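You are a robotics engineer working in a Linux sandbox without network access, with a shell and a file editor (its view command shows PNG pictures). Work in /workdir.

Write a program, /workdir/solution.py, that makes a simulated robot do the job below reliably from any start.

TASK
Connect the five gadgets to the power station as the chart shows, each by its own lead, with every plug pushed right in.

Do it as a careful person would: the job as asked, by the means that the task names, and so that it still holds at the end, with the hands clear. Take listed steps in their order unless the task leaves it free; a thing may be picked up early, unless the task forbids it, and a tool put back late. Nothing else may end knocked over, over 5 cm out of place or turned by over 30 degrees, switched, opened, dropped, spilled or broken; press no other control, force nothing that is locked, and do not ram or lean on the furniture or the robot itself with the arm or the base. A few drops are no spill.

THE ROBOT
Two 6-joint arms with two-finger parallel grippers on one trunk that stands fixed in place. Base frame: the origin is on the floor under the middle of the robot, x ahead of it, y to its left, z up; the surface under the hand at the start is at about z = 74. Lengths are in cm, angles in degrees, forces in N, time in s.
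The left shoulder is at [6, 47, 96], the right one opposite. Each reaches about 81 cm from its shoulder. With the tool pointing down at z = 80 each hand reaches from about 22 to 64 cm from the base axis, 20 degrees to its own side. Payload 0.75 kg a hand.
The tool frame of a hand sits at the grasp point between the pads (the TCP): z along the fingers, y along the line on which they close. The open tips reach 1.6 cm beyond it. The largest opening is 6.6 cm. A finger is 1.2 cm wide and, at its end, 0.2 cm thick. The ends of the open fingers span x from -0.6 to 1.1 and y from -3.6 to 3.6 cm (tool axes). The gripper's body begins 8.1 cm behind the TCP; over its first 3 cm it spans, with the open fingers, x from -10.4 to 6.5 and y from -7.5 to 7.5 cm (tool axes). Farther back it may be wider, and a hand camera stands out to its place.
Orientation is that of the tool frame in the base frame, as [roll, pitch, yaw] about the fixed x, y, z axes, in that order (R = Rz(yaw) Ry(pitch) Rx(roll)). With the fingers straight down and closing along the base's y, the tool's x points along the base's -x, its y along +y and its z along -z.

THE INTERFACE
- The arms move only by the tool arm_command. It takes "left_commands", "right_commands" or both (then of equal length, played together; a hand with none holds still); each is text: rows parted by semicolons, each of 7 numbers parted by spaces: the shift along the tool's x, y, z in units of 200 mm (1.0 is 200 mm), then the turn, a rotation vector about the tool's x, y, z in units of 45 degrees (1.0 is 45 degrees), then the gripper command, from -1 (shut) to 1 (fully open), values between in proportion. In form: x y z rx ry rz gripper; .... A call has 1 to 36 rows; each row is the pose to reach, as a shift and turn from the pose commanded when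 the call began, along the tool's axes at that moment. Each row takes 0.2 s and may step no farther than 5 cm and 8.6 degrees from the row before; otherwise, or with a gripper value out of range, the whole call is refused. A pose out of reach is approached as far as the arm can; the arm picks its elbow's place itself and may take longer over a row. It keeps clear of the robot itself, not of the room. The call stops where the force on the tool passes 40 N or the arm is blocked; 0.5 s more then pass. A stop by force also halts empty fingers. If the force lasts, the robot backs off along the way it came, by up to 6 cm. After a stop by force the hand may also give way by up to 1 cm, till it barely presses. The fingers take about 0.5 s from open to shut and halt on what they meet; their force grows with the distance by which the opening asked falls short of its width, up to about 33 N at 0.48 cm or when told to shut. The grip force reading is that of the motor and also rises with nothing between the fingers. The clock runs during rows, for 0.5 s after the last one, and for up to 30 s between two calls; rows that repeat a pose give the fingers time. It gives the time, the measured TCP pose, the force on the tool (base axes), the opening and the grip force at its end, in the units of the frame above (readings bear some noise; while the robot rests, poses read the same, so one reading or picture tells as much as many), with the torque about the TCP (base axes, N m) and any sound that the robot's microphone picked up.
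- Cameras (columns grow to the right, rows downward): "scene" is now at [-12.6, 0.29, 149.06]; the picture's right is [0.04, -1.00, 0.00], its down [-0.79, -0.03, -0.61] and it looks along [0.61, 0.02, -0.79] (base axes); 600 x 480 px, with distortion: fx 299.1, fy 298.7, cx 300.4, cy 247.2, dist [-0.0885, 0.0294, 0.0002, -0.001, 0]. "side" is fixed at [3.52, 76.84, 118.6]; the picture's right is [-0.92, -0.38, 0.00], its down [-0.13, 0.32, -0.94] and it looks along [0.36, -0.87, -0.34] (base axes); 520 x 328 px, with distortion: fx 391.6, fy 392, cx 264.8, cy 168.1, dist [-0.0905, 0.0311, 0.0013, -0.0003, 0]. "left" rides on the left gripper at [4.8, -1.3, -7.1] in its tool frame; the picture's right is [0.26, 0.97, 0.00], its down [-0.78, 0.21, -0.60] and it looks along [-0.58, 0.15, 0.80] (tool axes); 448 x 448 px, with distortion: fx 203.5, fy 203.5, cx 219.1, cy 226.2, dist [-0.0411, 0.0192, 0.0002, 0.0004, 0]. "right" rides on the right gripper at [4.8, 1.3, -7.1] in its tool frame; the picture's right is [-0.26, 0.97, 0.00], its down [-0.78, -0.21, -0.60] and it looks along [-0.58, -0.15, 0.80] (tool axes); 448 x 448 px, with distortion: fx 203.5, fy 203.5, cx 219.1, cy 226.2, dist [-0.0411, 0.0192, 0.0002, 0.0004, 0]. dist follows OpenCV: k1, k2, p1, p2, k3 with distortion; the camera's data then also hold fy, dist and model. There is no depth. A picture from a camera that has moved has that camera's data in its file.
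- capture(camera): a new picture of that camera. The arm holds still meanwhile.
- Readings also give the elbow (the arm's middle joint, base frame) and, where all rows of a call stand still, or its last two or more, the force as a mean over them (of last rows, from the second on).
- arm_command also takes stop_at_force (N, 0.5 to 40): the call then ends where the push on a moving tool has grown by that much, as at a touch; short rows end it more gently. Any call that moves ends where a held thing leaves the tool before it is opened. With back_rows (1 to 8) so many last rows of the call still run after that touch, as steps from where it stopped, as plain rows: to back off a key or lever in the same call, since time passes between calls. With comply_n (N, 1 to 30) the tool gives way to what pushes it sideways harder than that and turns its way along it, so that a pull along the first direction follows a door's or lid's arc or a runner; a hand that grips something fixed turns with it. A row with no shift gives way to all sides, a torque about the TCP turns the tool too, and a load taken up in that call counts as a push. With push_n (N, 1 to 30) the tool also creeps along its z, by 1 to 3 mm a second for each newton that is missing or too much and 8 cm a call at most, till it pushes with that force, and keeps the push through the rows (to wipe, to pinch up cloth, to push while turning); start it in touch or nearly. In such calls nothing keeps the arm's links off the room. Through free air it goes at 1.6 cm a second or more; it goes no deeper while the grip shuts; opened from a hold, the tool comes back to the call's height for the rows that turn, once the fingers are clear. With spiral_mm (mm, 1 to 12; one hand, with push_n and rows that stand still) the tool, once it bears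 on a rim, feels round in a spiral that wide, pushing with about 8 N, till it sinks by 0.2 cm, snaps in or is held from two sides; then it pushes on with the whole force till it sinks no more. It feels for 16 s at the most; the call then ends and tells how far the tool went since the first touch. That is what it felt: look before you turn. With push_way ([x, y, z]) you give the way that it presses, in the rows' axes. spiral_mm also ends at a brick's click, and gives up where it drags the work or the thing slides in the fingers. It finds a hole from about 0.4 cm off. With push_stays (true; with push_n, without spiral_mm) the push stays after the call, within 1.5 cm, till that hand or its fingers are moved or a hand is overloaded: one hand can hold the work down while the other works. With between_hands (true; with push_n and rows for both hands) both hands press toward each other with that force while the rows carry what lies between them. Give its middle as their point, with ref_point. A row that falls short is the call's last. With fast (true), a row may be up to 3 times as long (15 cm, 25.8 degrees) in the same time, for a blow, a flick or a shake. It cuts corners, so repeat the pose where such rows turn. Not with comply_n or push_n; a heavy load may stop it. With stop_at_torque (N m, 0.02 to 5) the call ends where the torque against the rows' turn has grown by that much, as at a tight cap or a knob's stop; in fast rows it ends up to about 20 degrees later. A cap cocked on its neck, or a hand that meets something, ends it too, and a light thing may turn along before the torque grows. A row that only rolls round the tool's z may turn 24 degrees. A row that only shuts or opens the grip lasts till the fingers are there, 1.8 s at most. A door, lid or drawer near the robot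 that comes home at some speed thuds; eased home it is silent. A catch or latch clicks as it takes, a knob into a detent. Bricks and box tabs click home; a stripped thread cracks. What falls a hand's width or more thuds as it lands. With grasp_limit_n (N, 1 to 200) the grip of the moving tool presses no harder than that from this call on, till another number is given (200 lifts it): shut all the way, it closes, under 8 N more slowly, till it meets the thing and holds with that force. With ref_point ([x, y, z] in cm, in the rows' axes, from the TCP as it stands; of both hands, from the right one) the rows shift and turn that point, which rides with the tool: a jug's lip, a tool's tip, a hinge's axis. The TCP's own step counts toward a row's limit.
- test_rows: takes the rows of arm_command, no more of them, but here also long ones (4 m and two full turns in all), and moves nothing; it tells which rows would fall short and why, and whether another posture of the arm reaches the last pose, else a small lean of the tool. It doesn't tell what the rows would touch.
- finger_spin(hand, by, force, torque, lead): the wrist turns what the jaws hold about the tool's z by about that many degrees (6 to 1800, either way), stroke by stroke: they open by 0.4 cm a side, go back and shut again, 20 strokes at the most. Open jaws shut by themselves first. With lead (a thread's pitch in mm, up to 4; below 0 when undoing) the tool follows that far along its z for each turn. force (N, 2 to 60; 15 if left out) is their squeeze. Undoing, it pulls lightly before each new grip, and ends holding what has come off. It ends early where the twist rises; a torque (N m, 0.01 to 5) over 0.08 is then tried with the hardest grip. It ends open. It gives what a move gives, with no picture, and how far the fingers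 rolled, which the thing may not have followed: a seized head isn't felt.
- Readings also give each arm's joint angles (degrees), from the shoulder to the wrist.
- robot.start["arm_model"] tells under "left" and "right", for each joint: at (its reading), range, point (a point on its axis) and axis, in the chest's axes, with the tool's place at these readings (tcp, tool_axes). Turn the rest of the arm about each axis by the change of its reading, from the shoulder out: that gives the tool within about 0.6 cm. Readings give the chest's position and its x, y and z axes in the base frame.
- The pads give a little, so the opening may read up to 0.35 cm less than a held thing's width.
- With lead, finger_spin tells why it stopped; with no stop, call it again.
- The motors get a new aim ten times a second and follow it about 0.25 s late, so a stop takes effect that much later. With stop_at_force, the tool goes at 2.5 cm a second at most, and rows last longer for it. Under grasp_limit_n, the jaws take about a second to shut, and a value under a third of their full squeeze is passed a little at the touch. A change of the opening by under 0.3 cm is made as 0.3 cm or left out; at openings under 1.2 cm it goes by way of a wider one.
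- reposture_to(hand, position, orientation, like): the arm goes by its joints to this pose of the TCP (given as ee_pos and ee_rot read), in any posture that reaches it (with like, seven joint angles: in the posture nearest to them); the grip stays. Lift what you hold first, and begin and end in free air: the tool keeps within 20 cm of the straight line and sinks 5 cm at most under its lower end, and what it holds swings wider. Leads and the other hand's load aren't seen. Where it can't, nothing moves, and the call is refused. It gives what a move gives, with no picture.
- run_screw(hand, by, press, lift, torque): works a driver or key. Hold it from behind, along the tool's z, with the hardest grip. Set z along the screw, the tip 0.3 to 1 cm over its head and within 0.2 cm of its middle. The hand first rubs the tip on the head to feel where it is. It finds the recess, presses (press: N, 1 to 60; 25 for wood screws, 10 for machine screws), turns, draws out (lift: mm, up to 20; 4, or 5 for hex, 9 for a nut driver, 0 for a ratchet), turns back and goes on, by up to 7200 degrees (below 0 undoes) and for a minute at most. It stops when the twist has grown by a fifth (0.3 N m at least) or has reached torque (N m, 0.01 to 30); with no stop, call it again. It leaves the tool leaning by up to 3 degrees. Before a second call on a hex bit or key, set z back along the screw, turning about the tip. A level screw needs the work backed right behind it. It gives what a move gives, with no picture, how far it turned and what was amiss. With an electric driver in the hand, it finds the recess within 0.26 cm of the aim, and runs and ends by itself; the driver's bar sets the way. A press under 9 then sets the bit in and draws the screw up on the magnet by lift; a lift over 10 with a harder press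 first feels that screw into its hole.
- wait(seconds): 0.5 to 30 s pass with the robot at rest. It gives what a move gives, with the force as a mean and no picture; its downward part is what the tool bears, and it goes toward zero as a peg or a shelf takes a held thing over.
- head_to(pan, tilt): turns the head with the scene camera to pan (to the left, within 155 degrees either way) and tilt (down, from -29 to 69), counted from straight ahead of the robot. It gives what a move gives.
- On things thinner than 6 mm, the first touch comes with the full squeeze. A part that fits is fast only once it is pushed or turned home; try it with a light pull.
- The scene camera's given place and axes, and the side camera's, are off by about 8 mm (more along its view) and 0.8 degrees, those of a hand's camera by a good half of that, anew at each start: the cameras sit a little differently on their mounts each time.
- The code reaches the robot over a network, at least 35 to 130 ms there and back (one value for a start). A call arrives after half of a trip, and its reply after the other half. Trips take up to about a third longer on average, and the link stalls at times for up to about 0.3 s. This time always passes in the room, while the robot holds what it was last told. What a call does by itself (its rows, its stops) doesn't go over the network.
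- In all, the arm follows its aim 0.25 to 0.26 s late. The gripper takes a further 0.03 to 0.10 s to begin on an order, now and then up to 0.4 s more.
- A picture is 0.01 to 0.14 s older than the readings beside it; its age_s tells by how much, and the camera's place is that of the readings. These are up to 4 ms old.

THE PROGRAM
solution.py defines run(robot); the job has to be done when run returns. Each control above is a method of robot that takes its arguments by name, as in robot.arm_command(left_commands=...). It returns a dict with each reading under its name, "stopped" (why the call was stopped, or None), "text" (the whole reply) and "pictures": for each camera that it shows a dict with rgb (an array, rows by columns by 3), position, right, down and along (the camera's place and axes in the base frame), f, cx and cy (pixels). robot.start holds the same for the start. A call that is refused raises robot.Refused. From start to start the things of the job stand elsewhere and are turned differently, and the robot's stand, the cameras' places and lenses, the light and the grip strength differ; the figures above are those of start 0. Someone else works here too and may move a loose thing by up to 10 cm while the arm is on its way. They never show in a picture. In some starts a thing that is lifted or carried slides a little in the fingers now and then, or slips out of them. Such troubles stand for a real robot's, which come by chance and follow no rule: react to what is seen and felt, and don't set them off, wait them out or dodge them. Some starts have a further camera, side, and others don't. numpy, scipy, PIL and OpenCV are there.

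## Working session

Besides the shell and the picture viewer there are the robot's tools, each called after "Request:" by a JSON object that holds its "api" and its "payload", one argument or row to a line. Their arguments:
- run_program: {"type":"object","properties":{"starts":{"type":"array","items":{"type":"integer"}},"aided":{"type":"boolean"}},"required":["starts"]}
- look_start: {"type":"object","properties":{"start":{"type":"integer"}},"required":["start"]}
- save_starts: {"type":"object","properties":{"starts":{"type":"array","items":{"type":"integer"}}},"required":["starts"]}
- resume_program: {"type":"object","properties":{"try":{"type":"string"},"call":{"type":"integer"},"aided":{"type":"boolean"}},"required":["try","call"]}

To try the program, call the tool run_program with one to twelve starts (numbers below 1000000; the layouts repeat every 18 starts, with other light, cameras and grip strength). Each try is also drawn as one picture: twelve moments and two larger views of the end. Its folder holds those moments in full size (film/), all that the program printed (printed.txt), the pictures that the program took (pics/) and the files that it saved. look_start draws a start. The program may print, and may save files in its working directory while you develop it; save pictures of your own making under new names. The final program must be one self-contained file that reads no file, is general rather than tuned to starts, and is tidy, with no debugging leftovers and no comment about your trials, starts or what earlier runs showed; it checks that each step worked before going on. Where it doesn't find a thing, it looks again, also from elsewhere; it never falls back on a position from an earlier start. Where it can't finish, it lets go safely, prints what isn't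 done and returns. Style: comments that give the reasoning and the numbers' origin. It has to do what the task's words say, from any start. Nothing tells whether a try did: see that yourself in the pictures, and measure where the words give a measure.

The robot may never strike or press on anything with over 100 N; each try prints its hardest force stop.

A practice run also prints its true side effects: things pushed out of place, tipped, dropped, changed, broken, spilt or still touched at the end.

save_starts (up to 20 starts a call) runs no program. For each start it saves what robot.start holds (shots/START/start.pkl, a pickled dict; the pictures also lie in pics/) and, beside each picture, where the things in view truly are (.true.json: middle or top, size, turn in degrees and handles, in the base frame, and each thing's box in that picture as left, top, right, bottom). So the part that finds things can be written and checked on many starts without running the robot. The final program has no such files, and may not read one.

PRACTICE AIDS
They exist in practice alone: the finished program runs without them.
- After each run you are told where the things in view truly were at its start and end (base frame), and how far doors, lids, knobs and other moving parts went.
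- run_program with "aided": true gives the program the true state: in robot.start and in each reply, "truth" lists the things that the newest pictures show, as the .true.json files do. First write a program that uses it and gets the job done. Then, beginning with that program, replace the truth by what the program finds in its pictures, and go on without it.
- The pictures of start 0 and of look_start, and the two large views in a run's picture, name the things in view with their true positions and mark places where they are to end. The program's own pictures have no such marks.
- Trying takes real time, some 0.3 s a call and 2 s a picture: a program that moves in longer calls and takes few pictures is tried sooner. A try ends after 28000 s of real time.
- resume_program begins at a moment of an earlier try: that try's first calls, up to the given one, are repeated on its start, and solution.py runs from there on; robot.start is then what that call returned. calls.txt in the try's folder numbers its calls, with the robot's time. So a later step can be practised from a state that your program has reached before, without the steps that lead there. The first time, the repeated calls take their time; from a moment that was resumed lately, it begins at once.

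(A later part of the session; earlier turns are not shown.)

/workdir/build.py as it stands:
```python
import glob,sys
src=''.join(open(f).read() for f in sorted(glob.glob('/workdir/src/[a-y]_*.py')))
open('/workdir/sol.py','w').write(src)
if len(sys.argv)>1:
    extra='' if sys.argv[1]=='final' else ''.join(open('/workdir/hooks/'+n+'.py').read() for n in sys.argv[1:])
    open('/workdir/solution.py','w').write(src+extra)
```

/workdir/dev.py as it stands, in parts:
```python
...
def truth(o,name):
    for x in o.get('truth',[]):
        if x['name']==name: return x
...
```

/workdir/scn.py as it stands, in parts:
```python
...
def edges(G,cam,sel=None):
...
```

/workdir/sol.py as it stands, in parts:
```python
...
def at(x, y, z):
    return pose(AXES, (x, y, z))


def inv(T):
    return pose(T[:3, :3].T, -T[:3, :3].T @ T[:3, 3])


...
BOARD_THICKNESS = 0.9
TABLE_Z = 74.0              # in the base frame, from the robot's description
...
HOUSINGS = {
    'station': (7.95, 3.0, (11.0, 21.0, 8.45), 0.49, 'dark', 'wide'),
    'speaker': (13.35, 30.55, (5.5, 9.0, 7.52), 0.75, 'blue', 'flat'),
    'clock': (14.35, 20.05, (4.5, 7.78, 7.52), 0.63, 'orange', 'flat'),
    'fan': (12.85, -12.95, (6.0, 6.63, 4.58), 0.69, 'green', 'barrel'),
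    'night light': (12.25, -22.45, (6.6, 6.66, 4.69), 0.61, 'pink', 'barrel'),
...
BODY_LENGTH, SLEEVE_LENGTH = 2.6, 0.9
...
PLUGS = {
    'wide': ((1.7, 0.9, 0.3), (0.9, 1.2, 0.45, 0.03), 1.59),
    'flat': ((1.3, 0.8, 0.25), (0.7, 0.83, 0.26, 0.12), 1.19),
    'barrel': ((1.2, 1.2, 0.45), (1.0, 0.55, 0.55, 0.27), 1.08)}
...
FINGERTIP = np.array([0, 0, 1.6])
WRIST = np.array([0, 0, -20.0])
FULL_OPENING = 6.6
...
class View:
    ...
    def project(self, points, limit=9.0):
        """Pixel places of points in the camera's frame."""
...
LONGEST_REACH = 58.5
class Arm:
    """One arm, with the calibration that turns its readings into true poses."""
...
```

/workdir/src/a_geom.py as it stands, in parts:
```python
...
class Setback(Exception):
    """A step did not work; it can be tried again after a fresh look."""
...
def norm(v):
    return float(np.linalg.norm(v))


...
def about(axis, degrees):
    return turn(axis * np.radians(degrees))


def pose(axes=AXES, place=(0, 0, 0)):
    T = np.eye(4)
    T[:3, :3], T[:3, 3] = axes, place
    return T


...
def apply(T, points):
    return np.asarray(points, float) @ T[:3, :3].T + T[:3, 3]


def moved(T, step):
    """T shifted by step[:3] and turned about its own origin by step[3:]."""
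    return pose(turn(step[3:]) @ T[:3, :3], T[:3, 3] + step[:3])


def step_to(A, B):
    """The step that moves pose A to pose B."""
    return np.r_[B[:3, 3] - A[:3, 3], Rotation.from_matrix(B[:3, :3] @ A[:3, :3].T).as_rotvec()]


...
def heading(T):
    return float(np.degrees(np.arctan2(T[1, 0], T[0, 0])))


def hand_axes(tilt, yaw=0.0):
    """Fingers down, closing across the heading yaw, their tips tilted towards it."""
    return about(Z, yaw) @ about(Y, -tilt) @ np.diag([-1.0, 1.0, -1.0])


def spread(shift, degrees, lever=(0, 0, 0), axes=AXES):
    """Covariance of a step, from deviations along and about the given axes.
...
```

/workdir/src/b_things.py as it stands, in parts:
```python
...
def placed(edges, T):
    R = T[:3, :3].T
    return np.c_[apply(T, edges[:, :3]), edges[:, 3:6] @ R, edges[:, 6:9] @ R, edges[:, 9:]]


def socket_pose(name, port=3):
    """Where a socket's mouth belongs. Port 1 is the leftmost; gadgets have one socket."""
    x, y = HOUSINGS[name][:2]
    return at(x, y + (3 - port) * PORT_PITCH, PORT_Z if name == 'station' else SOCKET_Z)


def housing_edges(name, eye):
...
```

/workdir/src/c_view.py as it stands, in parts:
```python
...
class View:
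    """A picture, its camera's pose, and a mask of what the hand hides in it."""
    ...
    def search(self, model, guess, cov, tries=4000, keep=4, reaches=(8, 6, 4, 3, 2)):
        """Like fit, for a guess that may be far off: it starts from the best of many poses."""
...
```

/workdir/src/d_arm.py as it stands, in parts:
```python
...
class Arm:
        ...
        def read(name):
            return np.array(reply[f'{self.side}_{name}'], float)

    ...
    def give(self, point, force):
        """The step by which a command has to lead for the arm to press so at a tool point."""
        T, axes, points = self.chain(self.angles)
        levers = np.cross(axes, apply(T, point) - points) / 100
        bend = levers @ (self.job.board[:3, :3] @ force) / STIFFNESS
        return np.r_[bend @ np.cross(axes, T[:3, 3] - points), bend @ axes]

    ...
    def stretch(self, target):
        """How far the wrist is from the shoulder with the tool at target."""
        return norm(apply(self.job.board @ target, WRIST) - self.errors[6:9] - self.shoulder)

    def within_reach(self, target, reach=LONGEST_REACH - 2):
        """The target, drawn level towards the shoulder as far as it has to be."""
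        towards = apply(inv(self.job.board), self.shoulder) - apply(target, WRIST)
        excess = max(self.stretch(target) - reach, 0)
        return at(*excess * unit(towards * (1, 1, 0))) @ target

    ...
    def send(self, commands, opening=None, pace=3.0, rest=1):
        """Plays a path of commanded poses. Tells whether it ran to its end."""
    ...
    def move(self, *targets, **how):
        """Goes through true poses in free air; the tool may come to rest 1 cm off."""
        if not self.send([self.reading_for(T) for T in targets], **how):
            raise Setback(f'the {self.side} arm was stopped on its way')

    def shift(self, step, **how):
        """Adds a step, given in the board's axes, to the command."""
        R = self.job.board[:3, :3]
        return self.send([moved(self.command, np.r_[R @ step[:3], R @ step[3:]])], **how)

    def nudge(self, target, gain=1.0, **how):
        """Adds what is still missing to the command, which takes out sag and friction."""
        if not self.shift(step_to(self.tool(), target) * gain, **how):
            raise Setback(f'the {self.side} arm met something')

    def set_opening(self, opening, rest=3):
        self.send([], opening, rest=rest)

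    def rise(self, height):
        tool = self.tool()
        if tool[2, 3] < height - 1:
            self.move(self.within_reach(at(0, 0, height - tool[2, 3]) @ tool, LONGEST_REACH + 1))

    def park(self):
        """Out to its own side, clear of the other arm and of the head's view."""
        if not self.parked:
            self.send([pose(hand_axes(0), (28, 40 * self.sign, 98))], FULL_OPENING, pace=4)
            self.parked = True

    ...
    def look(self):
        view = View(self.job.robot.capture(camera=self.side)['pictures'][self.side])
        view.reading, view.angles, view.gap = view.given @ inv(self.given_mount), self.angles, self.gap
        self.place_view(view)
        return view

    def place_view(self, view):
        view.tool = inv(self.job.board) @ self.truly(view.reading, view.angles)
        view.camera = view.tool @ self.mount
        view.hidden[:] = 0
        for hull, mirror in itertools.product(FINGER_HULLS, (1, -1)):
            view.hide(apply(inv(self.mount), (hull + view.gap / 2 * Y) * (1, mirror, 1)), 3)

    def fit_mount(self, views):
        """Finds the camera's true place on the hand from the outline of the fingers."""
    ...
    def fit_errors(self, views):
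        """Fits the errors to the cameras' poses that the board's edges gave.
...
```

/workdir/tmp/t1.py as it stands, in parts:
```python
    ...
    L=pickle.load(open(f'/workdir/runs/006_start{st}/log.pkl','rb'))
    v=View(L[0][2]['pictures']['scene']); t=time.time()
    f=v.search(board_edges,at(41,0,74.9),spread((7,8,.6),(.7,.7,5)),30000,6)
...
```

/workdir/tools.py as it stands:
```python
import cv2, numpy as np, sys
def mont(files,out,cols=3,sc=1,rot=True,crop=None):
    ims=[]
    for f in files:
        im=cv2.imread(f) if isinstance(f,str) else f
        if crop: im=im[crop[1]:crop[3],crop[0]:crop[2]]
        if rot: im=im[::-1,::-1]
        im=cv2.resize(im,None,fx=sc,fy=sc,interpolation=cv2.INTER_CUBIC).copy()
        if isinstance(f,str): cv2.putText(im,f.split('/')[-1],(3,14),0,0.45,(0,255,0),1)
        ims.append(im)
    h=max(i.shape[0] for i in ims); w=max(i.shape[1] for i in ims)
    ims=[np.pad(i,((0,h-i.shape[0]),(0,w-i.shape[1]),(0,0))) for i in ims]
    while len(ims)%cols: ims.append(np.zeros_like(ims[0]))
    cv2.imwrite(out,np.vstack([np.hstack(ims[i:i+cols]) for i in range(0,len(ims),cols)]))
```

```bash
cd /workdir/src && cat > g_job.py <<'EOF'
# ------------------------------------------------------------------- the job

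CARRY_HEIGHT = 7.5          # of the TCP: the fingertips then pass over plugs that are in
GRIP_BEHIND = 0.25          # fingertips behind the body's middle leave its front in view
USUAL_TILT = 15


class Plug:
    def __init__(self, colour, kind, housing, port):
        self.colour, self.kind, self.housing, self.port = colour, kind, housing, port
        self.body, self.nose, self.held_gap = PLUGS[kind]
        self.tip = (BODY_LENGTH / 2 + self.nose[0]) * X
        self.socket = socket_pose(housing, port)
        self.pose = None        # where it was last seen
        self.seated = False
        self.name = f'{colour} {"wide" if kind == "wide" else "small"} plug'


class Job:
    def __init__(self, robot):
        self.robot = robot
        self.board = None       # the board's pose in the base frame
        self.arms = [Arm(self, 'left'), Arm(self, 'right')]
        self.plugs = []

    def other(self, arm):
        return self.arms[arm is self.arms[0]]

    # -- finding the board and calibrating the arms on it

    def overview(self):
        """A picture from the head, with its camera placed by the board's edges."""
        for arm in self.arms:
            arm.park()
        for pan, tilt in ((0, 50), (-15, 44), (15, 56)):
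            self.robot.head_to(pan=pan, tilt=tilt)
            view = View(self.robot.capture(camera='scene')['pictures']['scene'])
            # The board may lie anywhere on the table between the hands' 22 and 64 cm.
            guess = at(41, 0, TABLE_Z + BOARD_THICKNESS)
            found = view.search(board_edges, guess, spread((7, 8, 0.6), (0.7, 0.7, 5)), 30000, 6)
            if found.share > 0.45:
                view.camera = inv(found.pose) @ view.given
                view.board = pose(about(Z, heading(found.pose)), (*found.pose[:2, 3], guess[2, 3]))
                return view
        raise Setback('the board with the station is not to be seen')

    def measure_camera(self, view, shift, degrees, far_off=True):
        """Finds a hand camera's pose from the board; the errors turn about the wrist."""
        cov = spread(shift, degrees, lever=-apply(view.tool, WRIST))
        found = (view.search if far_off else view.fit)(board_edges, np.eye(4), cov)
        view.measured = inv(found.pose) @ view.camera
        return found

    def calibrate(self, arm):
        """The readings are 2 to 6 degrees off, and a socket allows 0.1 cm; the camera, which
        sees both the fingers and the housings, closes that gap."""
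        self.other(arm).park()
        for x, y in ((-9, 22), (-4, 16), (-12, 28)):
            arm.move(pose(hand_axes(0), (x, y * arm.sign, 11)), opening=FULL_OPENING, pace=4)
            pair = [arm.look()]
            arm.set_opening(4.3)
            if arm.fit_mount(pair + [arm.look()]):
                break
        else:
            raise Setback(f'the {arm.side} camera does not show its fingers clearly')
        views, good = [], []
        # x, y, z, tilt and yaw: high up at first, then spread over where the hand will work.
        for x, y, z, tilt, yaw in ((-5, 22, 14, 12, 0), (-4, 10, 11, 22, -8), (-2, 3, 7, 30, 0),
                                   (-8, 14, 7, 25, 25), (2, 19, 5.5, 15, 0), (1, 29, 6, 20, -12),
                                   (-6, 26, 9, 28, -30), (-1, 9, 6, 16, 0)):
            target = pose(hand_axes(tilt, yaw * arm.sign), (x, y * arm.sign, z))
            arm.move(arm.within_reach(target), opening=FULL_OPENING)
            view = arm.look()
            views.append(view)
            found = self.measure_camera(view, *((0.4, 1.2) if len(good) > 1 else (0.8, 3.0)))
            if found.share > 0.4 and found.agreeing > 50:
                good.append(view)
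                arm.fit_errors(good)
        good = []
        for view in views:      # once more, now that the guesses are close
            arm.place_view(view)
            if self.measure_camera(view, 0.2, 0.6, far_off=False).share > 0.4:
                good.append(view)
        if len(good) < 4 or np.sum(arm.fit_errors(good) < 5) < 4:
            raise Setback(f'the {arm.side} arm could not be calibrated')
        for view in good:
            arm.place_view(view)
            view.camera = view.measured
        return good

    # -- taking and leaving a plug

    @staticmethod
    def grasp_pose(place, tilt, height=0.0):
        """The tool's pose with its fingertips on either side of a plug that lies at place."""
        axes = hand_axes(tilt, heading(place))
        tips = apply(place, -GRIP_BEHIND * X) * (1, 1, 0) + height * Z
        return pose(axes, tips - axes @ FINGERTIP)

    def least_tilt(self, arm, place, height=0.0, least=USUAL_TILT):
        """Tilting draws the wrist back and so adds reach. None if that is not enough."""
        for reach in (LONGEST_REACH - 1.5, LONGEST_REACH):
            for tilt in range(least, 27 if reach < LONGEST_REACH else 37):
                if arm.stretch(self.grasp_pose(place, tilt, height)) <= reach:
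                    return tilt
        return None

    def inserting_arm(self, plug):
        """The arms that reach the plug's socket, each with its least tilt, the better first."""
        home = plug.socket @ at(-BODY_LENGTH / 2, 0, 0)
        tilts = [(self.least_tilt(arm, home, home[2, 3] - plug.body[1] / 2), arm) for arm in self.arms]
        return sorted([t for t in tilts if t[0]], key=lambda t: t[0])

    def travel(self, arm, target, **how):
        """Up, across and down."""
        self.other(arm).park()
        height = max(CARRY_HEIGHT, target[2, 3])
        way = [] if arm.parked else [arm.tool()]
        way = [at(0, 0, max(height - T[2, 3], 0)) @ T for T in way + [target]]
        arm.move(*way, target, **how)

    def pick(self, arm, plug, tilt):
        """Takes the plug by its sides. Returns its pose in the tool's frame."""
        opening = plug.body[0] + 1.2
        self.travel(arm, self.grasp_pose(plug.pose, tilt, 4.5), opening=FULL_OPENING)
        self.see_plug(arm, plug)
        arm.move(self.grasp_pose(plug.pose, tilt, 2.8), opening=opening)
        arm.nudge(self.grasp_pose(plug.pose, tilt, 1.8))
        self.see_plug(arm, plug)
        for height in (0.9, 0.3, 0.05, 0.05):
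            arm.nudge(self.grasp_pose(plug.pose, tilt, height))
        arm.set_opening(0, rest=4)
        held = self.see_grip(arm, plug)
        arm.shift(np.r_[0, 0, 3.5, 0, 0, 0], pace=1.5)
        if abs(arm.gap - plug.held_gap) > 0.15:
            raise Setback(f'the fingers closed to {arm.gap:.2f} cm on the {plug.name}')
        return self.see_held(arm, plug, held)

    def put_down(self, arm, plug, held, place):
        def tool_for(height):
            return at(0, 0, height + plug.body[1] / 2) @ place @ inv(held)

        self.travel(arm, tool_for(2.5), pace=2)
        for height in (1.2, 0.4, 0.1):
            arm.nudge(tool_for(height))
        plug.pose = arm.tool() @ held
        arm.set_opening(plug.body[0] + 1.2)
        arm.shift(np.r_[0, 0, 6, 0, 0, 0])

    # -- plugging in

    def see_socket(self, arm, plug, cov, first=False):
        view = arm.look()
        origin = inv(socket_pose(plug.housing, plug.port))
        model = lambda eye: placed(housing_edges(plug.housing, apply(inv(origin), eye)), origin)
        cov = cov + spread(0.025, 0.15, lever=plug.socket[:3, 3] - view.camera[:3, 3])
        found = (view.search if first else view.fit)(model, plug.socket, cov)
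        plug.socket = found.pose
        return view, found

    def insert(self, arm, plug, held):
        def tool_for(short, up=0.0):
            level = pose(about(Z, heading(plug.socket)), plug.socket[:3, 3])
            return level @ at(-short, 0, up) @ at(*-plug.tip) @ inv(held)

        self.travel(arm, tool_for(6.5, 3), pace=2)
        view, found = self.see_socket(arm, plug, spread((0.3, 0.3, 0.1), (0.3, 0.3, 1.5)), True)
        arm.move(tool_for(5.5, 1.2))
        for short in (4.5, 3.5, 2.7, 2, 1.6, 1.3, 1, 0.8, 0.6, 0.45, 0.3, 0.15):
            arm.nudge(tool_for(short), np.array([1, .5, .5, .5, .5, .5]) if short < 3 else 1)
            if short in (4.5, 2.7, 1.6, 1):
                view, found = self.see_socket(arm, plug, found.cov)
                held = self.see_held(arm, plug, held, view)
        self.push(arm, plug, held)

    def push(self, arm, plug, held):
        arm.shift(np.r_[0.2, np.zeros(5)])
        lead = np.zeros(6)
        for k in range(26):
            miss = plug.socket[:3, 3] - apply(arm.tool() @ held, plug.tip)
            more = arm.give(held[:3, 3], 1.5 * X) * (norm(arm.force) < 31)
            lead += more
            arm.command = arm.command
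            R = self.board[:3, :3].T
            going = arm.shift(np.r_[R @ more[:3] + 0.6 * miss * (0, 1, 1), R @ more[3:]], rest=6)
            self.note('push', k, miss, norm(arm.force))
            if 'snap' in arm.heard or not going:
                break
        snapped = 'snap' in arm.heard
        if going:
            arm.send([moved(arm.command, -0.75 * lead)], rest=2)
        if not snapped:
            arm.shift(np.r_[-4, 0, 0.4, 0, 0, 0], pace=0.7)
            raise Setback(f'the {plug.name} did not snap in')
        arm.set_opening(plug.body[0] + 1.3)
        arm.shift(np.r_[-0.5, 0, 5, 0, 0, 0], pace=2)
        plug.seated, plug.pose = True, plug.socket @ at(-BODY_LENGTH / 2, 0, 0)

    def note(self, *a):
        pass

    # -- the whole

    def relay_place(self, plug, giver, taker, tilt):
        best = (np.inf, None, None)
        for x, y, yaw in itertools.product(range(-12, 3, 2), range(-16, 17), (-30, -15, 0, 15, 30)):
            place = pose(about(Z, yaw), (x, y, 0))
            if max(giver.stretch(self.grasp_pose(place, 25)), taker.stretch(self.grasp_pose(place, max(tilt, 22)))) > 57.5:
                continue
            near = min([norm(p.pose[:2, 3] - (x, y)) for p in self.plugs if p is not plug and p.pose is not None])
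            cost = abs(yaw) * 0.03 + 2 * max(6 - near, 0) + 0.15 * abs(x + 2) + 0.1 * abs(y - plug.socket[1, 3])
            if cost < best[0]:
                best = cost, place
        return best[1]

    def connect(self, plug):
        for _ in range(5):
            try:
                self.find(plug)
                options = self.inserting_arm(plug)
                direct = [(self.least_tilt(arm, plug.pose, least=tilt), arm) for tilt, arm in options]
                direct = sorted([d for d in direct if d[0] and d[0] <= options[0][0] + 10], key=lambda d: d[0])
                if direct:
                    tilt, arm = direct[0]
                    self.note('direct', plug.name, arm.side, tilt)
                    self.insert(arm, plug, self.pick(arm, plug, tilt))
                    return
                tilt, taker = options[0]
                arm = self.other(taker)
                place = self.relay_place(plug, arm, taker, tilt)
                tilt = max(self.least_tilt(arm, place), self.least_tilt(arm, plug.pose))
                self.note('relay', plug.name, arm.side, tilt, place[:3, 3], heading(place))
                self.put_down(arm, plug, self.pick(arm, plug, tilt), place)
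            except Setback as why:
                print(why)
                self.let_go(arm, plug)

    def let_go(self, arm, plug):
        tool = arm.tool()
        arm.move(at(min(-1 - tool[0, 3], 0), 0, 0) @ tool)
        arm.move(at(min(-1 - tool[0, 3], 0), 0, 3 - tool[2, 3]) @ tool)
        arm.set_opening(3)
        arm.rise(CARRY_HEIGHT)


EOF
cd /workdir && cat > hooks/rec.py <<'EOF'

# ---- development hooks
import pickle, time
np.set_printoptions(precision=2,suppress=True,linewidth=170)
class Rec:
    def __init__(s,robot): s.r=robot; s.start=robot.start; s.truth={}; s.fresh={}; s.n=0; s.t=0; s.Refused=robot.Refused; s.take(robot.start)
    def take(s,o):
        if 'truth' in o: s.fresh={t['name']:t for t in o['truth']}; s.truth.update(s.fresh)
        s.t=o.get('time',s.t)
    def __getattr__(s,k):
        f=getattr(s.r,k)
        def g(**kw):
            o=f(**kw); s.n+=1
            if k=='capture': s.take(o)
            s.t=o.get('time',s.t)
            if o.get('stopped'): print(f'  [{s.n}] STOP',o['stopped'][:150])
            for l in o['text'].split('\n'):
                if 'heard' in l and 'snap' not in l: print(f'  [{s.n}]',l[:100])
            return o
        return g
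VIEWS=[]
def truth_board(job):
    b=job.robot.truth['charging board']; return pose(about(Z,(b['yaw']+180)%180-90),(*b['centre'][:2],74.9))
def truth_in_board(job,name,fresh=True):
    t=(job.robot.fresh if fresh else job.robot.truth).get(name)
    if t is None: return None
    T=inv(truth_board(job))@pose(about(Z,t['yaw']+90),t['centre']); return T,t
def keep(job,view,tag,**kw):
    d=dict(view.__dict__); d.pop('log',None); d['hidden']=np.packbits(d['hidden'])
    VIEWS.append(dict(tag=tag,n=job.robot.n,view=d,truth=dict(job.robot.fresh),tboard=truth_board(job) if job.robot.truth else None,**kw))
def dump(job):
    pickle.dump((VIEWS,[(a.errors,a.mount) for a in job.arms]),open('views.pkl','wb'))
LOGF=open('log.txt','w')
def note(self,*a):
    a=[np.round(x,2) if isinstance(x,(float,np.floating)) else x for x in a]
    print(f'[{self.robot.n}]',*a,file=LOGF,flush=True)
    if a[0] in ('direct','relay','seated'): print(f'[{self.robot.n} t{self.robot.t:.0f}]',*a)
Job.note=note
EOF
cat > hooks/aid.py <<'EOF'
def true_plug(job,plug,fresh=True):
    r=truth_in_board(job,plug.name,fresh)
    if r is None: return None
    T,t=r
    if abs(heading(T))>100: T=T@pose(about(Z,180))
    return T,t
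def find(self,plug):
    v=self.overview(); keep(self,v,'scene',plug=plug.name)
    for p in self.plugs:
        r=true_plug(self,p,False)
        if r and not p.seated: p.pose=r[0]
    print('   ',' | '.join(f"{p.name[:2]}{p.kind[0]} {p.pose[0,3]:.0f},{p.pose[1,3]:.0f},{p.pose[2,3]:.1f} {heading(p.pose):.0f}" for p in self.plugs if not p.seated and p.pose is not None))
def see_plug(self,arm,plug):
    v=arm.look(); keep(self,v,'plug',plug=plug.name,mount=arm.mount); r=true_plug(self,plug)
    if r: plug.pose=r[0]
def see_grip(self,arm,plug):
    v=arm.look(); r=true_plug(self,plug); T=arm.tool(); c=apply(inv(T),r[0][:3,3]); c[1]=0
    held=inv(T)@pose(about(Z,heading(T)+180),apply(T,c)); self.offs=[c]
    keep(self,v,'grip',plug=plug.name,mount=arm.mount,held=held,before=plug.pose); self.note('grip',plug.name,c,'tip z',apply(T,FINGERTIP),arm.gap,r[1]['tilt'])
    return held
def see_held(self,arm,plug,held,view=None):
    v=view or arm.look(); r=true_plug(self,plug); keep(self,v,'held',plug=plug.name,mount=arm.mount,held=held,socket=plug.socket)
    if r:
        c=apply(inv(v.tool),r[0][:3,3]); self.offs.append(c); held=pose(held[:3,:3],np.mean(self.offs[-4:],0)); self.note('held',c,r[1]['tilt'],r[1]['yaw'],'sock',step_to(socket_pose(plug.housing,plug.port),plug.socket)*[1,1,1,57,57,57])
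    return held
Job.find=find; Job.see_plug=see_plug; Job.see_grip=see_grip; Job.see_held=see_held
CHART=[('red','fan'),('yellow','speaker'),('black','night light'),('white','clock'),('purple','battery')]
def run(robot):
    job=Job(Rec(robot)); t0=time.time()
    try:
        v=job.overview(); job.board=v.board; keep(job,v,'scene')
        for arm in job.arms:
            vs=job.calibrate(arm)
            for v in vs: keep(job,v,'calib',mount=arm.mount)
            print(arm.side,len(vs),arm.errors,arm.fit_errors(vs))
        P={}
        for k,(c,g) in enumerate(CHART):
            P[c[0]+'w']=Plug(c,'wide','station',k+1); P[c[0]+'s']=Plug(c,HOUSINGS[g][5],g,3)
        job.plugs=list(P.values())
        for n in ORDER.split():
            job.connect(P[n]); print(n,P[n].seated)
        find(job,P['rw'])
    finally:
        dump(job); print('real',time.time()-t0,'sim',job.robot.t,'calls',job.robot.n)
ORDER='pw ps ww ws bw bs rs rw ys yw'
EOF
python3 build.py rec aid && python3 -c "import ast;ast.parse(open('solution.py').read())"; rm -f log.txt
```

```text
(no output)
```

Request:
{"api": "run_program", "payload": {
  "starts": [4],
  "aided": true
}}

```text
start 4: the program ran to its end; ended at 1528 s after 1211 calls; force stops 5, the hardest at 40 N; side effects: none; picture: runs/015_start4/film.png
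truly, at the start (base frame, cm): red charging lead middle [32.2, -15.5, 75.1]; red wide plug middle [43.6, -12.6, 75.3], turned -90.0 degrees; red small plug middle [43.6, -18.4, 75.5], turned -90.0 degrees; yellow charging lead middle [32.2, 25.0, 75.1]; yellow wide plug middle [43.6, 27.9, 75.3], turned -90.0 degrees; yellow small plug middle [43.5, 22.1, 75.3], turned -90.0 degrees; black charging lead middle [32.2, 11.5, 75.1]; black wide plug middle [43.6, 14.4, 75.3], turned -90.0 degrees; black small plug middle [43.6, 8.6, 75.5], turned -90.0 degrees; white charging lead middle [32.2, -29.0, 75.1]; white wide plug middle [43.6, -26.1, 75.3], turned -90.0 degrees; white small plug middle [43.5, -31.9, 75.3], turned -90.0 degrees; purple charging lead middle [32.2, -2.0, 75.1]; purple wide plug middle [43.6, 0.9, 75.3], turned -90.0 degrees; purple small plug middle [43.5, -4.9, 75.3], turned -90.0 degrees; charging board middle [42.7, -2.0, 76.0], turned -90.0 degrees
truly, at the end (base frame, cm): red charging lead middle [31.8, -15.6, 75.1]; red wide plug middle [43.3, -14.3, 75.3], turned -100.0 degrees; red small plug middle [42.8, -19.7, 75.5], turned -93.0 degrees; yellow charging lead middle [43.8, 21.1, 75.6]; yellow wide plug middle [43.4, 7.1, 75.3], turned -160.0 degrees; yellow small plug middle [55.3, 28.5, 77.1], turned -86.0 degrees; black charging lead middle [37.4, 0.0, 75.3]; black wide plug middle [47.9, 2.3, 75.6], turned -83.0 degrees; black small plug middle [46.6, 6.5, 75.5], turned -43.0 degrees; white charging lead middle [37.8, -13.7, 75.3]; white wide plug middle [44.9, 2.9, 75.3], turned -34.0 degrees; white small plug middle [44.0, -30.4, 75.3], turned -152.0 degrees; purple charging lead middle [32.2, -44.4, 74.7]; purple wide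 plug middle [42.5, -51.8, 74.6], turned 101.0 degrees; purple small plug middle [42.6, -35.2, 75.3], turned 120.0 degrees; battery pack middle [59.4, -33.9, 76.9], turned -88.0 degrees
4,0.4 -2 | blw 4,5,0.7 6 | blb 2,9,0.6 49 | whw 1,5,0.4 52 | whf -1,-28,0.4 -63 | puf -3,-33,0.4 28
[1011 t1291] relay red wide plug right 20 [-4. 10.  0.] 15.0
the fingers closed to 0.37 cm on the red wide plug
    rew -1,-11,0.4 -10 | reb -2,-17,0.6 -5 | yew 1,30,0.4 -3 | yef 0,24,0.4 -2 | blw 4,5,0.7 6 | blb 2,9,0.6 49 | whw 1,5,0.4 51 | whf -1,-28,0.4 -63 | puf -3,-33,0.4 28
[1030 t1314] relay red wide plug right 20 [-4. 10.  0.] 15.0
the fingers closed to 0.40 cm on the red wide plug
rw False
    rew -1,-12,0.4 -12 | reb -2,-17,0.6 -5 | yew 1,30,0.4 -3 | yef 0,24,0.4 -2 | blw 4,5,0.7 6 | blb 2,9,0.6 49 | whw 1,5,0.4 51 | whf -1,-28,0.4 -63 | puf -3,-33,0.4 28
[1049 t1336] direct yellow small plug left 15
ys True
    rew -1,-12,0.4 -12 | reb -2,-17,0.6 -5 | yew 6,32,0.4 -26 | blw 4,5,0.7 6 | blb 2,9,0.6 48 | whw 1,5,0.4 53 | whf -1,-28,0.4 -64 | puf -3,-33,0.4 28
[1099 t1397] direct yellow wide plug left 15
  [1128] STOP stopped in row 2 (left hand): the force on the tool passed its limit at 40 N (the readings are from after the stop); the commanded pose is now the mea
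the left arm met something
    rew -1,-12,0.4 -12 | reb -2,-17,0.6 -5 | yew -2,7,1.2 54 | blw 4,5,0.7 4 | blb 2,9,0.7 42 | whw 0,5,0.4 60 | whf -1,-28,0.4 -63 | puf -3,-33,0.4 28
[1135 t1434] direct yellow wide plug left 18
  [1145] STOP stopped in row 1 (left hand): the force on the tool passed its limit at 40 N (the readings are from after the stop); the commanded pose is now the mea
the fingers closed to 0.00 cm on the yellow wide plug
    rew -1,-12,0.4 -12 | reb -2,-17,0.6 -5 | yew -1,9,0.7 -75 | blw 4,5,0.7 4 | blb 2,9,0.6 43 | whw 1,5,0.4 60 | whf -1,-28,0.4 -63 | puf -3,-33,0.4 28
[1154 t1458] direct yellow wide plug left 18
the fingers closed to 0.00 cm on the yellow wide plug
    rew -1,-12,0.4 -12 | reb -2,-17,0.6 -5 | yew -1,10,0.4 -80 | blw 4,5,0.7 4 | blb 2,9,0.6 48 | whw 1,5,0.4 59 | whf -1,-28,0.4 -64 | puf -3,-33,0.4 28
[1173 t1481] direct yellow wide plug left 18
the fingers closed to 0.00 cm on the yellow wide plug
    rew -1,-12,0.4 -12 | reb -2,-17,0.6 -5 | yew -0,10,0.5 -71 | blw 4,5,0.7 5 | blb 2,9,0.6 46 | whw 1,5,0.4 58 | whf -1,-28,0.4 -64 | puf -3,-33,0.4 28
[1192 t1505] direct yellow wide plug left 18
the fingers closed to 0.00 cm on the yellow wide plug
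yw False
    rew -1,-12,0.4 -12 | reb -2,-17,0.6 -5 | yew -1,10,0.4 -72 | blw 4,5,0.7 5 | blb 3,9,0.6 45 | whw 1,5,0.4 54 | whf -1,-28,0.4 -64 | puf -3,-33,0.4 28
real 1482.4072842597961 sim 1528.3 calls 1211
```

```bash
cd /workdir && cut -c1-200 runs/015_start4/printed.txt | grep -v '^    re' | head -90; head -70 runs/015_start4/log.txt
```

```text
left 8 [-0.22  0.87 -0.71 -3.02 -0.38 -3.22 -1.08  1.97  0.18  0.11 -0.01  0.21] [1.31 0.77 1.11 1.16 1.06 1.96 1.94 0.67]
right 8 [ 2.05  0.46  0.74 -1.43 -1.11 -0.96  1.54  2.61  0.74  0.12 -0.02  0.18] [1.81 1.85 2.52 3.61 1.47 1.81 1.09 1.71]
[48 t60] direct purple wide plug right 16
pw True
[104 t133] direct purple small plug right 15
  [118] heard: pop
the purple small plug did not snap in
[172 t230] direct purple small plug right 15
the purple small plug did not snap in
[240 t322] direct purple small plug right 15
the purple small plug did not snap in
[308 t417] direct purple small plug right 15
the purple small plug did not snap in
[376 t510] direct purple small plug right 15
the purple small plug did not snap in
ps False
[444 t604] direct white wide plug right 18
  [445] heard: thud
  [474] STOP stopped in row 2 (right hand): the force on the tool passed its limit at 40 N (the readings are from after the stop); the commanded pose is now the me
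the right arm met something
[481 t642] direct white wide plug right 21
the fingers closed to 0.00 cm on the white wide plug
[500 t666] direct white wide plug right 21
the fingers closed to 0.00 cm on the white wide plug
[519 t690] direct white wide plug right 21
the fingers closed to 0.00 cm on the white wide plug
[538 t714] direct white wide plug right 21
the fingers closed to 0.00 cm on the white wide plug
ww False
[557 t738] relay white small plug right 24 [-6.  8.  0.] 0.0
  [567] STOP stopped in row 1 (right hand): the force on the tool passed its limit at 40 N (the readings are from after the stop); the commanded pose is now the me
the fingers closed to 0.00 cm on the white small plug
[576 t761] relay white small plug right 24 [-6.  8.  0.] 0.0
the fingers closed to 0.00 cm on the white small plug
[595 t783] relay white small plug right 24 [-6.  8.  0.] 0.0
the fingers closed to 0.00 cm on the white small plug
[614 t806] relay white small plug right 24 [-6.  8.  0.] 0.0
the fingers closed to 0.00 cm on the white small plug
[633 t829] relay white small plug right 24 [-6.  8.  0.] 0.0
the fingers closed to 0.00 cm on the white small plug
ws False
[652 t853] direct black wide plug left 26
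  [681] STOP stopped in row 2 (left hand): the force on the tool passed its limit at 40 N (the readings are from after the stop); the commanded pose is now the mea
the left arm met something
[688 t890] direct black wide plug left 24
the fingers closed to 0.13 cm on the black wide plug
[707 t914] direct black wide plug left 24
the fingers closed to 0.37 cm on the black wide plug
[726 t938] direct black wide plug left 24
the fingers closed to 0.33 cm on the black wide plug
[745 t962] direct black wide plug left 24
the fingers closed to 0.42 cm on the black wide plug
bw False
[764 t986] direct black small plug right 25
the fingers closed to 0.00 cm on the black small plug
[783 t1011] direct black small plug right 23
the fingers closed to 0.00 cm on the black small plug
[802 t1036] direct black small plug right 23
the fingers closed to 0.00 cm on the black small plug
[821 t1060] direct black small plug right 23
the fingers closed to 0.00 cm on the black small plug
[840 t1085] direct black small plug right 24
the fingers closed to 0.00 cm on the black small plug
bs False
[859 t1110] direct red small plug right 15
the fingers closed to 0.13 cm on the red small plug
[878 t1132] direct red small plug right 15
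the fingers closed to 0.13 cm on the red small plug
[897 t1155] direct red small plug right 15
the fingers closed to 0.11 cm on the red small plug
[916 t1177] direct red small plug right 15
the fingers closed to 0.13 cm on the red small plug
[935 t1200] direct red small plug right 15
the fingers closed to 0.13 cm on the red small plug
rs False
[954 t1222] relay red wide plug right 20 [-4. 10.  0.] 15.0
the fingers closed to 0.37 cm on the red wide plug
[973 t1245] relay red wide plug right 20 [-4. 10.  0.] 15.0
the fingers closed to 0.44 cm on the red wide plug
[992 t1268] relay red wide plug right 20 [-4. 10.  0.] 15.0
the fingers closed to 0.42 cm on the red wide plug
[1011 t1291] relay red wide plug right 20 [-4. 10.  0.] 15.0
the fingers closed to 0.37 cm on the red wide plug
[1030 t1314] relay red wide plug right 20 [-4. 10.  0.] 15.0
the fingers closed to 0.40 cm on the red wide plug
rw False
[1049 t1336] direct yellow small plug left 15
ys True
[1099 t1397] direct yellow wide plug left 15
  [1128] STOP stopped in row 2 (left hand): the force on the tool passed its limit at 40 N (the readings are from after the stop); the commanded pose is now the mea
[48] direct purple wide plug right 16
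[59] grip purple wide plug [-0.48  0.    1.09] tip z [ 0.68  2.98 -0.12] 1.58 89
[61] held [-0.45  0.02  1.07] 88 -89.0 sock [0. 0. 0. 0. 0. 0.]
[66] held [-0.46  0.07  1.23] 89 -89.0 sock [ 0.02 -0.02 -0.02 -0.16  0.01  0.33]
[69] held [-0.44  0.01  1.19] 89 -88.0 sock [-0.    0.01 -0.02 -0.15  0.09  0.37]
[72] held [-0.46 -0.08  1.12] 89 -89.0 sock [ 0.03  0.04 -0.07 -0.44  0.3   0.02]
[75] held [-0.41 -0.03  1.18] 89 -89.0 sock [ 0.    0.06 -0.03 -0.24  0.33 -0.08]
[82] push 0 [ 0.03 -0.07  0.02] 17.68
[83] push 1 [ 0.01 -0.04 -0.03] 16.57
[84] push 2 [-0.04 -0.04 -0.03] 12.63
[85] push 3 [-0.12 -0.   -0.03] 22.29
[86] push 4 [-0.23  0.03 -0.04] 10.32
[87] push 5 [-0.28  0.05 -0.04] 25.56
[88] push 6 [-0.3   0.06 -0.04] 26.27
[89] push 7 [-0.32  0.05 -0.04] 25.67
[90] push 8 [-0.41  0.07 -0.04] 32.02
[91] push 9 [-0.47  0.03 -0.02] 29.0
[92] push 10 [-0.49  0.02 -0.02] 31.08
[93] push 11 [-0.51  0.02 -0.03] 31.92
[94] push 12 [-0.53  0.02 -0.01] 29.87
[95] push 13 [-0.54  0.03 -0.01] 23.9
[96] push 14 [-0.56  0.02 -0.01] 36.65
[97] push 15 [-0.6   0.01 -0.05] 28.05
[98] push 16 [-0.78  0.05 -0.05] 29.78
[104] direct purple small plug right 15
[115] grip purple small plug [-0.68  0.    1.24] tip z [ 2.13 -3.76  0.08] 1.21 95
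[117] held [-0.68  0.04  1.23] 93 -55.0 sock [0. 0. 0. 0. 0. 0.]
[122] held [-0.52 -0.2   1.54] 95 -89.0 sock [ 0.34  0.1   0.1  -0.01 -0.15 -0.65]
[125] held [-0.61 -0.17  1.54] 95 -89.0 sock [ 0.33  0.13  0.09  0.03 -0.12 -0.61]
[128] held [-0.61 -0.21  1.51] 95 -89.0 sock [ 0.35  0.18  0.1   0.1  -0.17 -0.59]
[131] held [-0.54 -0.28  1.46] 95 -90.0 sock [ 0.33  0.17  0.09  0.1  -0.13 -0.6 ]
[138] push 0 [ 0.27 -0.07  0.23] 13.02
[139] push 1 [ 0.27 -0.07  0.24] 12.63
[140] push 2 [ 0.26 -0.07  0.24] 19.67
[141] push 3 [ 0.26 -0.04  0.22] 15.63
[142] push 4 [ 0.25 -0.04  0.21] 14.82
[143] push 5 [ 0.24 -0.04  0.2 ] 11.2
[144] push 6 [ 0.23 -0.03  0.2 ] 19.41
[145] push 7 [ 0.26 -0.04  0.2 ] 21.74
[146] push 8 [ 0.24 -0.01  0.16] 15.63
[147] push 9 [0.19 0.01 0.13] 21.69
[148] push 10 [0.17 0.   0.08] 24.22
[149] push 11 [ 0.15 -0.    0.01] 17.89
[150] push 12 [ 0.12  0.   -0.03] 28.67
[151] push 13 [ 0.07  0.03 -0.07] 22.97
[152] push 14 [-0.03  0.02 -0.16] 23.65
[153] push 15 [-0.15 -0.01 -0.25] 28.17
[154] push 16 [-0.34  0.01 -0.3 ] 29.08
[155] push 17 [-0.56  0.04 -0.45] 26.17
[156] push 18 [-1.05  0.08 -0.64] 31.93
[157] push 19 [-1.14  0.07 -0.65] 33.02
[158] push 20 [-1.37  0.08 -0.72] 36.89
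[159] push 21 [-1.51  0.08 -0.7 ] 35.89
[160] push 22 [-1.6   0.04 -0.14] 30.19
[161] push 23 [-1.63  0.04 -0.11] 34.61
[162] push 24 [-1.67 -0.01 -0.09] 30.85
[163] push 25 [-1.71 -0.   -0.07] 29.86
[172] direct purple small plug right 15
[183] grip purple small plug [-0.62  0.    1.61] tip z [ -0.8  -31.98   0.25] 1.21 90
[185] held [-0.64 -0.12  1.48] 88 -84.0 sock [ 0.33  0.17  0.09  0.1  -0.13 -0.6 ]
[190] held [-0.59 -0.15  1.44] 90 -90.0 sock [ 0.57  0.46  0.13  0.11 -0.19 -1.94]
[193] held [-0.67 -0.24  1.45] 90 -90.0 sock [ 0.57  0.45  0.13  0.11 -0.2  -1.93]
[196] held [-0.67 -0.26  1.46] 90 -90.0 sock [ 0.58  0.45  0.13  0.1  -0.21 -1.95]
[199] held [-0.59 -0.2   1.39] 90 -90.0 sock [ 0.45  0.47  0.11  0.09 -0.18 -2.23]
[206] push 0 [-0.03 -0.05 -0.02] 11.81
[207] push 1 [-0.09  0.01 -0.02] 12.0
[208] push 2 [-0.38 -0.04 -0.15] 9.87
[209] push 3 [-0.55  0.04 -0.24] 12.19
[210] push 4 [-0.69 -0.02 -0.23] 5.21
[211] push 5 [-0.97 -0.07 -0.31] 11.57
```

View /workdir/runs/015_start4/film.png

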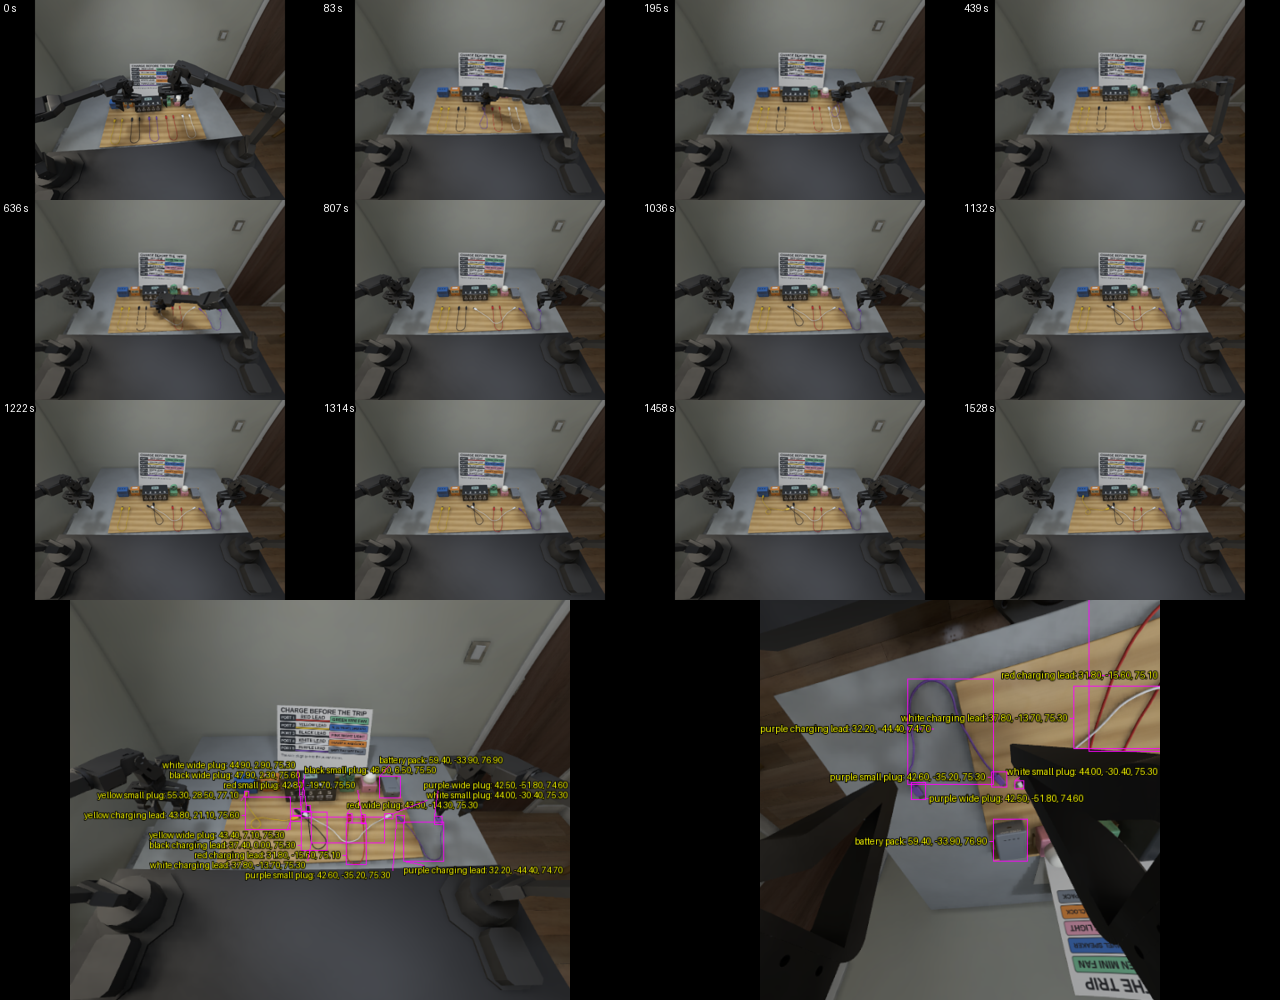

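```bash
cd /workdir && sed -n 112,122p runs/015_start4/calls.txt | cut -c1-260; grep '^    re' runs/015_start4/printed.txt | head -4; ls runs/015_start4/pics | grep png | sed -n 20,45p | tr '\n' ' '; ls runs/015_start4/film; python3 -c "
from tools import mont
import glob
f=sorted(glob.glob('runs/015_start4/pics/1[012]?_*.png')); print(f)
mont([x for x in f if 'right' in x][:6],'tmp/b.png',3,1)
"
```

```text
112 145.0 s arm_command
113 146.0 s arm_command
114 147.6 s arm_command
115 147.6 s capture
116 149.0 s arm_command
117 149.1 s capture
118 153.3 s arm_command
119 153.3 s capture
120 154.4 s arm_command
121 155.4 s arm_command
122 155.5 s capture
    rew 1,-11,0.4 0 | reb 1,-16,0.6 0 | yew 1,30,0.4 0 | yef 1,24,0.4 0 | blw 1,16,0.4 0 | blb 1,11,0.6 0 | whw 1,-24,0.4 0 | whf 1,-30,0.4 0 | puw 1,3,0.4 0 | puf 1,-3,0.4 0
    rew 1,-11,0.4 0 | reb 1,-16,0.6 0 | yew 1,30,0.4 0 | yef 1,24,0.4 0 | blw 1,16,0.4 0 | blb 1,11,0.6 0 | whw 1,-24,0.4 0 | whf 1,-30,0.4 0 | puf 2,-3,0.4 34
    rew 2,-11,0.4 1 | reb 2,-17,0.6 0 | yew 1,30,0.4 0 | yef 1,24,0.4 0 | blw 1,16,0.4 0 | blb 1,10,0.6 0 | whw 2,-24,0.4 0 | whf 2,-30,0.4 -1 | puf -1,-32,0.4 4
    rew 2,-11,0.4 0 | reb 2,-17,0.6 0 | yew 1,30,0.4 -1 | yef 1,24,0.4 0 | blw 1,16,0.4 0 | blb 1,10,0.6 0 | whw 2,-24,0.4 0 | whf 2,-30,0.4 1 | puf 0,-32,0.6 12
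042_right.png 044_right.png 047_right.png 049_right.png 051_right.png 054_right.png 058_scene.png 061_right.png 064_right.png 071_right.png 073_right.png 076_right.png 079_right.png 082_right.png 086_right.png 089_right.png 1002_scene.png 1004_right.png 1007_right.png 1013_right.png 1021_scene.png 1023_right.png 1026_right.png 1032_right.png 1040_scene.png 1042_right.png 00_0s.png
01_83s.png
02_195s.png
03_439s.png
04_636s.png
05_807s.png
06_1036s.png
07_1132s.png
08_1222s.png
09_1314s.png
10_1458s.png
11_1528s.png
['runs/015_start4/pics/126_scene.png', 'runs/015_start4/pics/128_right.png']
```

View /workdir/tmp/b.png

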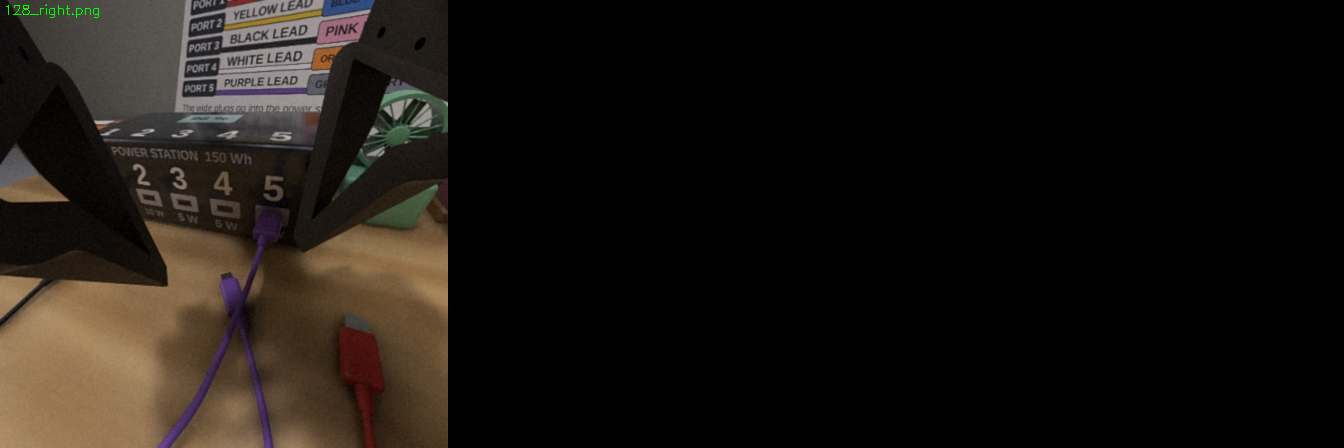

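```bash
cd /workdir && cat > lab.py <<'EOF'
import sys; sys.path.insert(0,'/workdir')
import importlib, sol
from sol import *
import pickle, glob, time
from tools import mont
np.set_printoptions(precision=2,suppress=True,linewidth=170)
def load(run):
    V,cal=pickle.load(open(glob.glob(f'/workdir/runs/{run}*/views.pkl')[0],'rb'))
    for e in V: e['run']=run
    return V
def view(e):
    v=View.__new__(View); v.__dict__.update(e['view']); h,w=v.rgb.shape[:2]
    v.hidden=np.unpackbits(v.hidden)[:h*w].reshape(h,w).copy()
    v.log=np.log(cv2.GaussianBlur(v.rgb.astype(np.float32),(0,0),0.7)+20); return v
def crop(v,c,r=50,sc=4,pts=None,gamma=0.7,label=None,pts2=None):
    c=np.round(c).astype(int); im=np.pad(v.rgb,((300,300),(300,300),(0,0)))[c[1]+300-r:c[1]+300+r,c[0]+300-r:c[0]+300+r]
    im=cv2.resize((255*(im[:,:,::-1]/255.)**gamma).astype(np.uint8),None,fx=sc,fy=sc,interpolation=cv2.INTER_CUBIC)
    for P,col in ((pts,(0,255,0)),(pts2,(255,255,0))):
        if P is not None:
            for p in P: cv2.circle(im,tuple(np.round((p-c+r+.5)*sc-.5).astype(int)),1,col,-1)
    im=im[::-1,::-1].copy()
    if label: cv2.putText(im,label,(3,14),0,0.45,(0,255,0),1)
    return im
EOF
python3 - <<'EOF'
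from lab import *
V=load('015')
H=[e for e in V if e['tag'] in('grip','held')]
print([(e['n'],e['plug'][:9]) for e in H][:14])
ims=[]
for n in (59,61,66,75,117,131,1060,1062,1067,1076,1110,1112):
    e=min(H,key=lambda e:abs(e['n']-n)); v=view(e)
    c=v.project(apply(inv(e['mount']),[-1.2,0,1.3]))
    ims.append(crop(v,c,55,3,label=f"{e['n']} {e['tag']}"))
mont(ims,'tmp/b.png',4,1,rot=False)
EOF
```

```text
[(59, 'purple wi'), (61, 'purple wi'), (66, 'purple wi'), (69, 'purple wi'), (72, 'purple wi'), (75, 'purple wi'), (115, 'purple sm'), (117, 'purple sm'), (122, 'purple sm'), (125, 'purple sm'), (128, 'purple sm'), (131, 'purple sm'), (183, 'purple sm'), (185, 'purple sm')]
```

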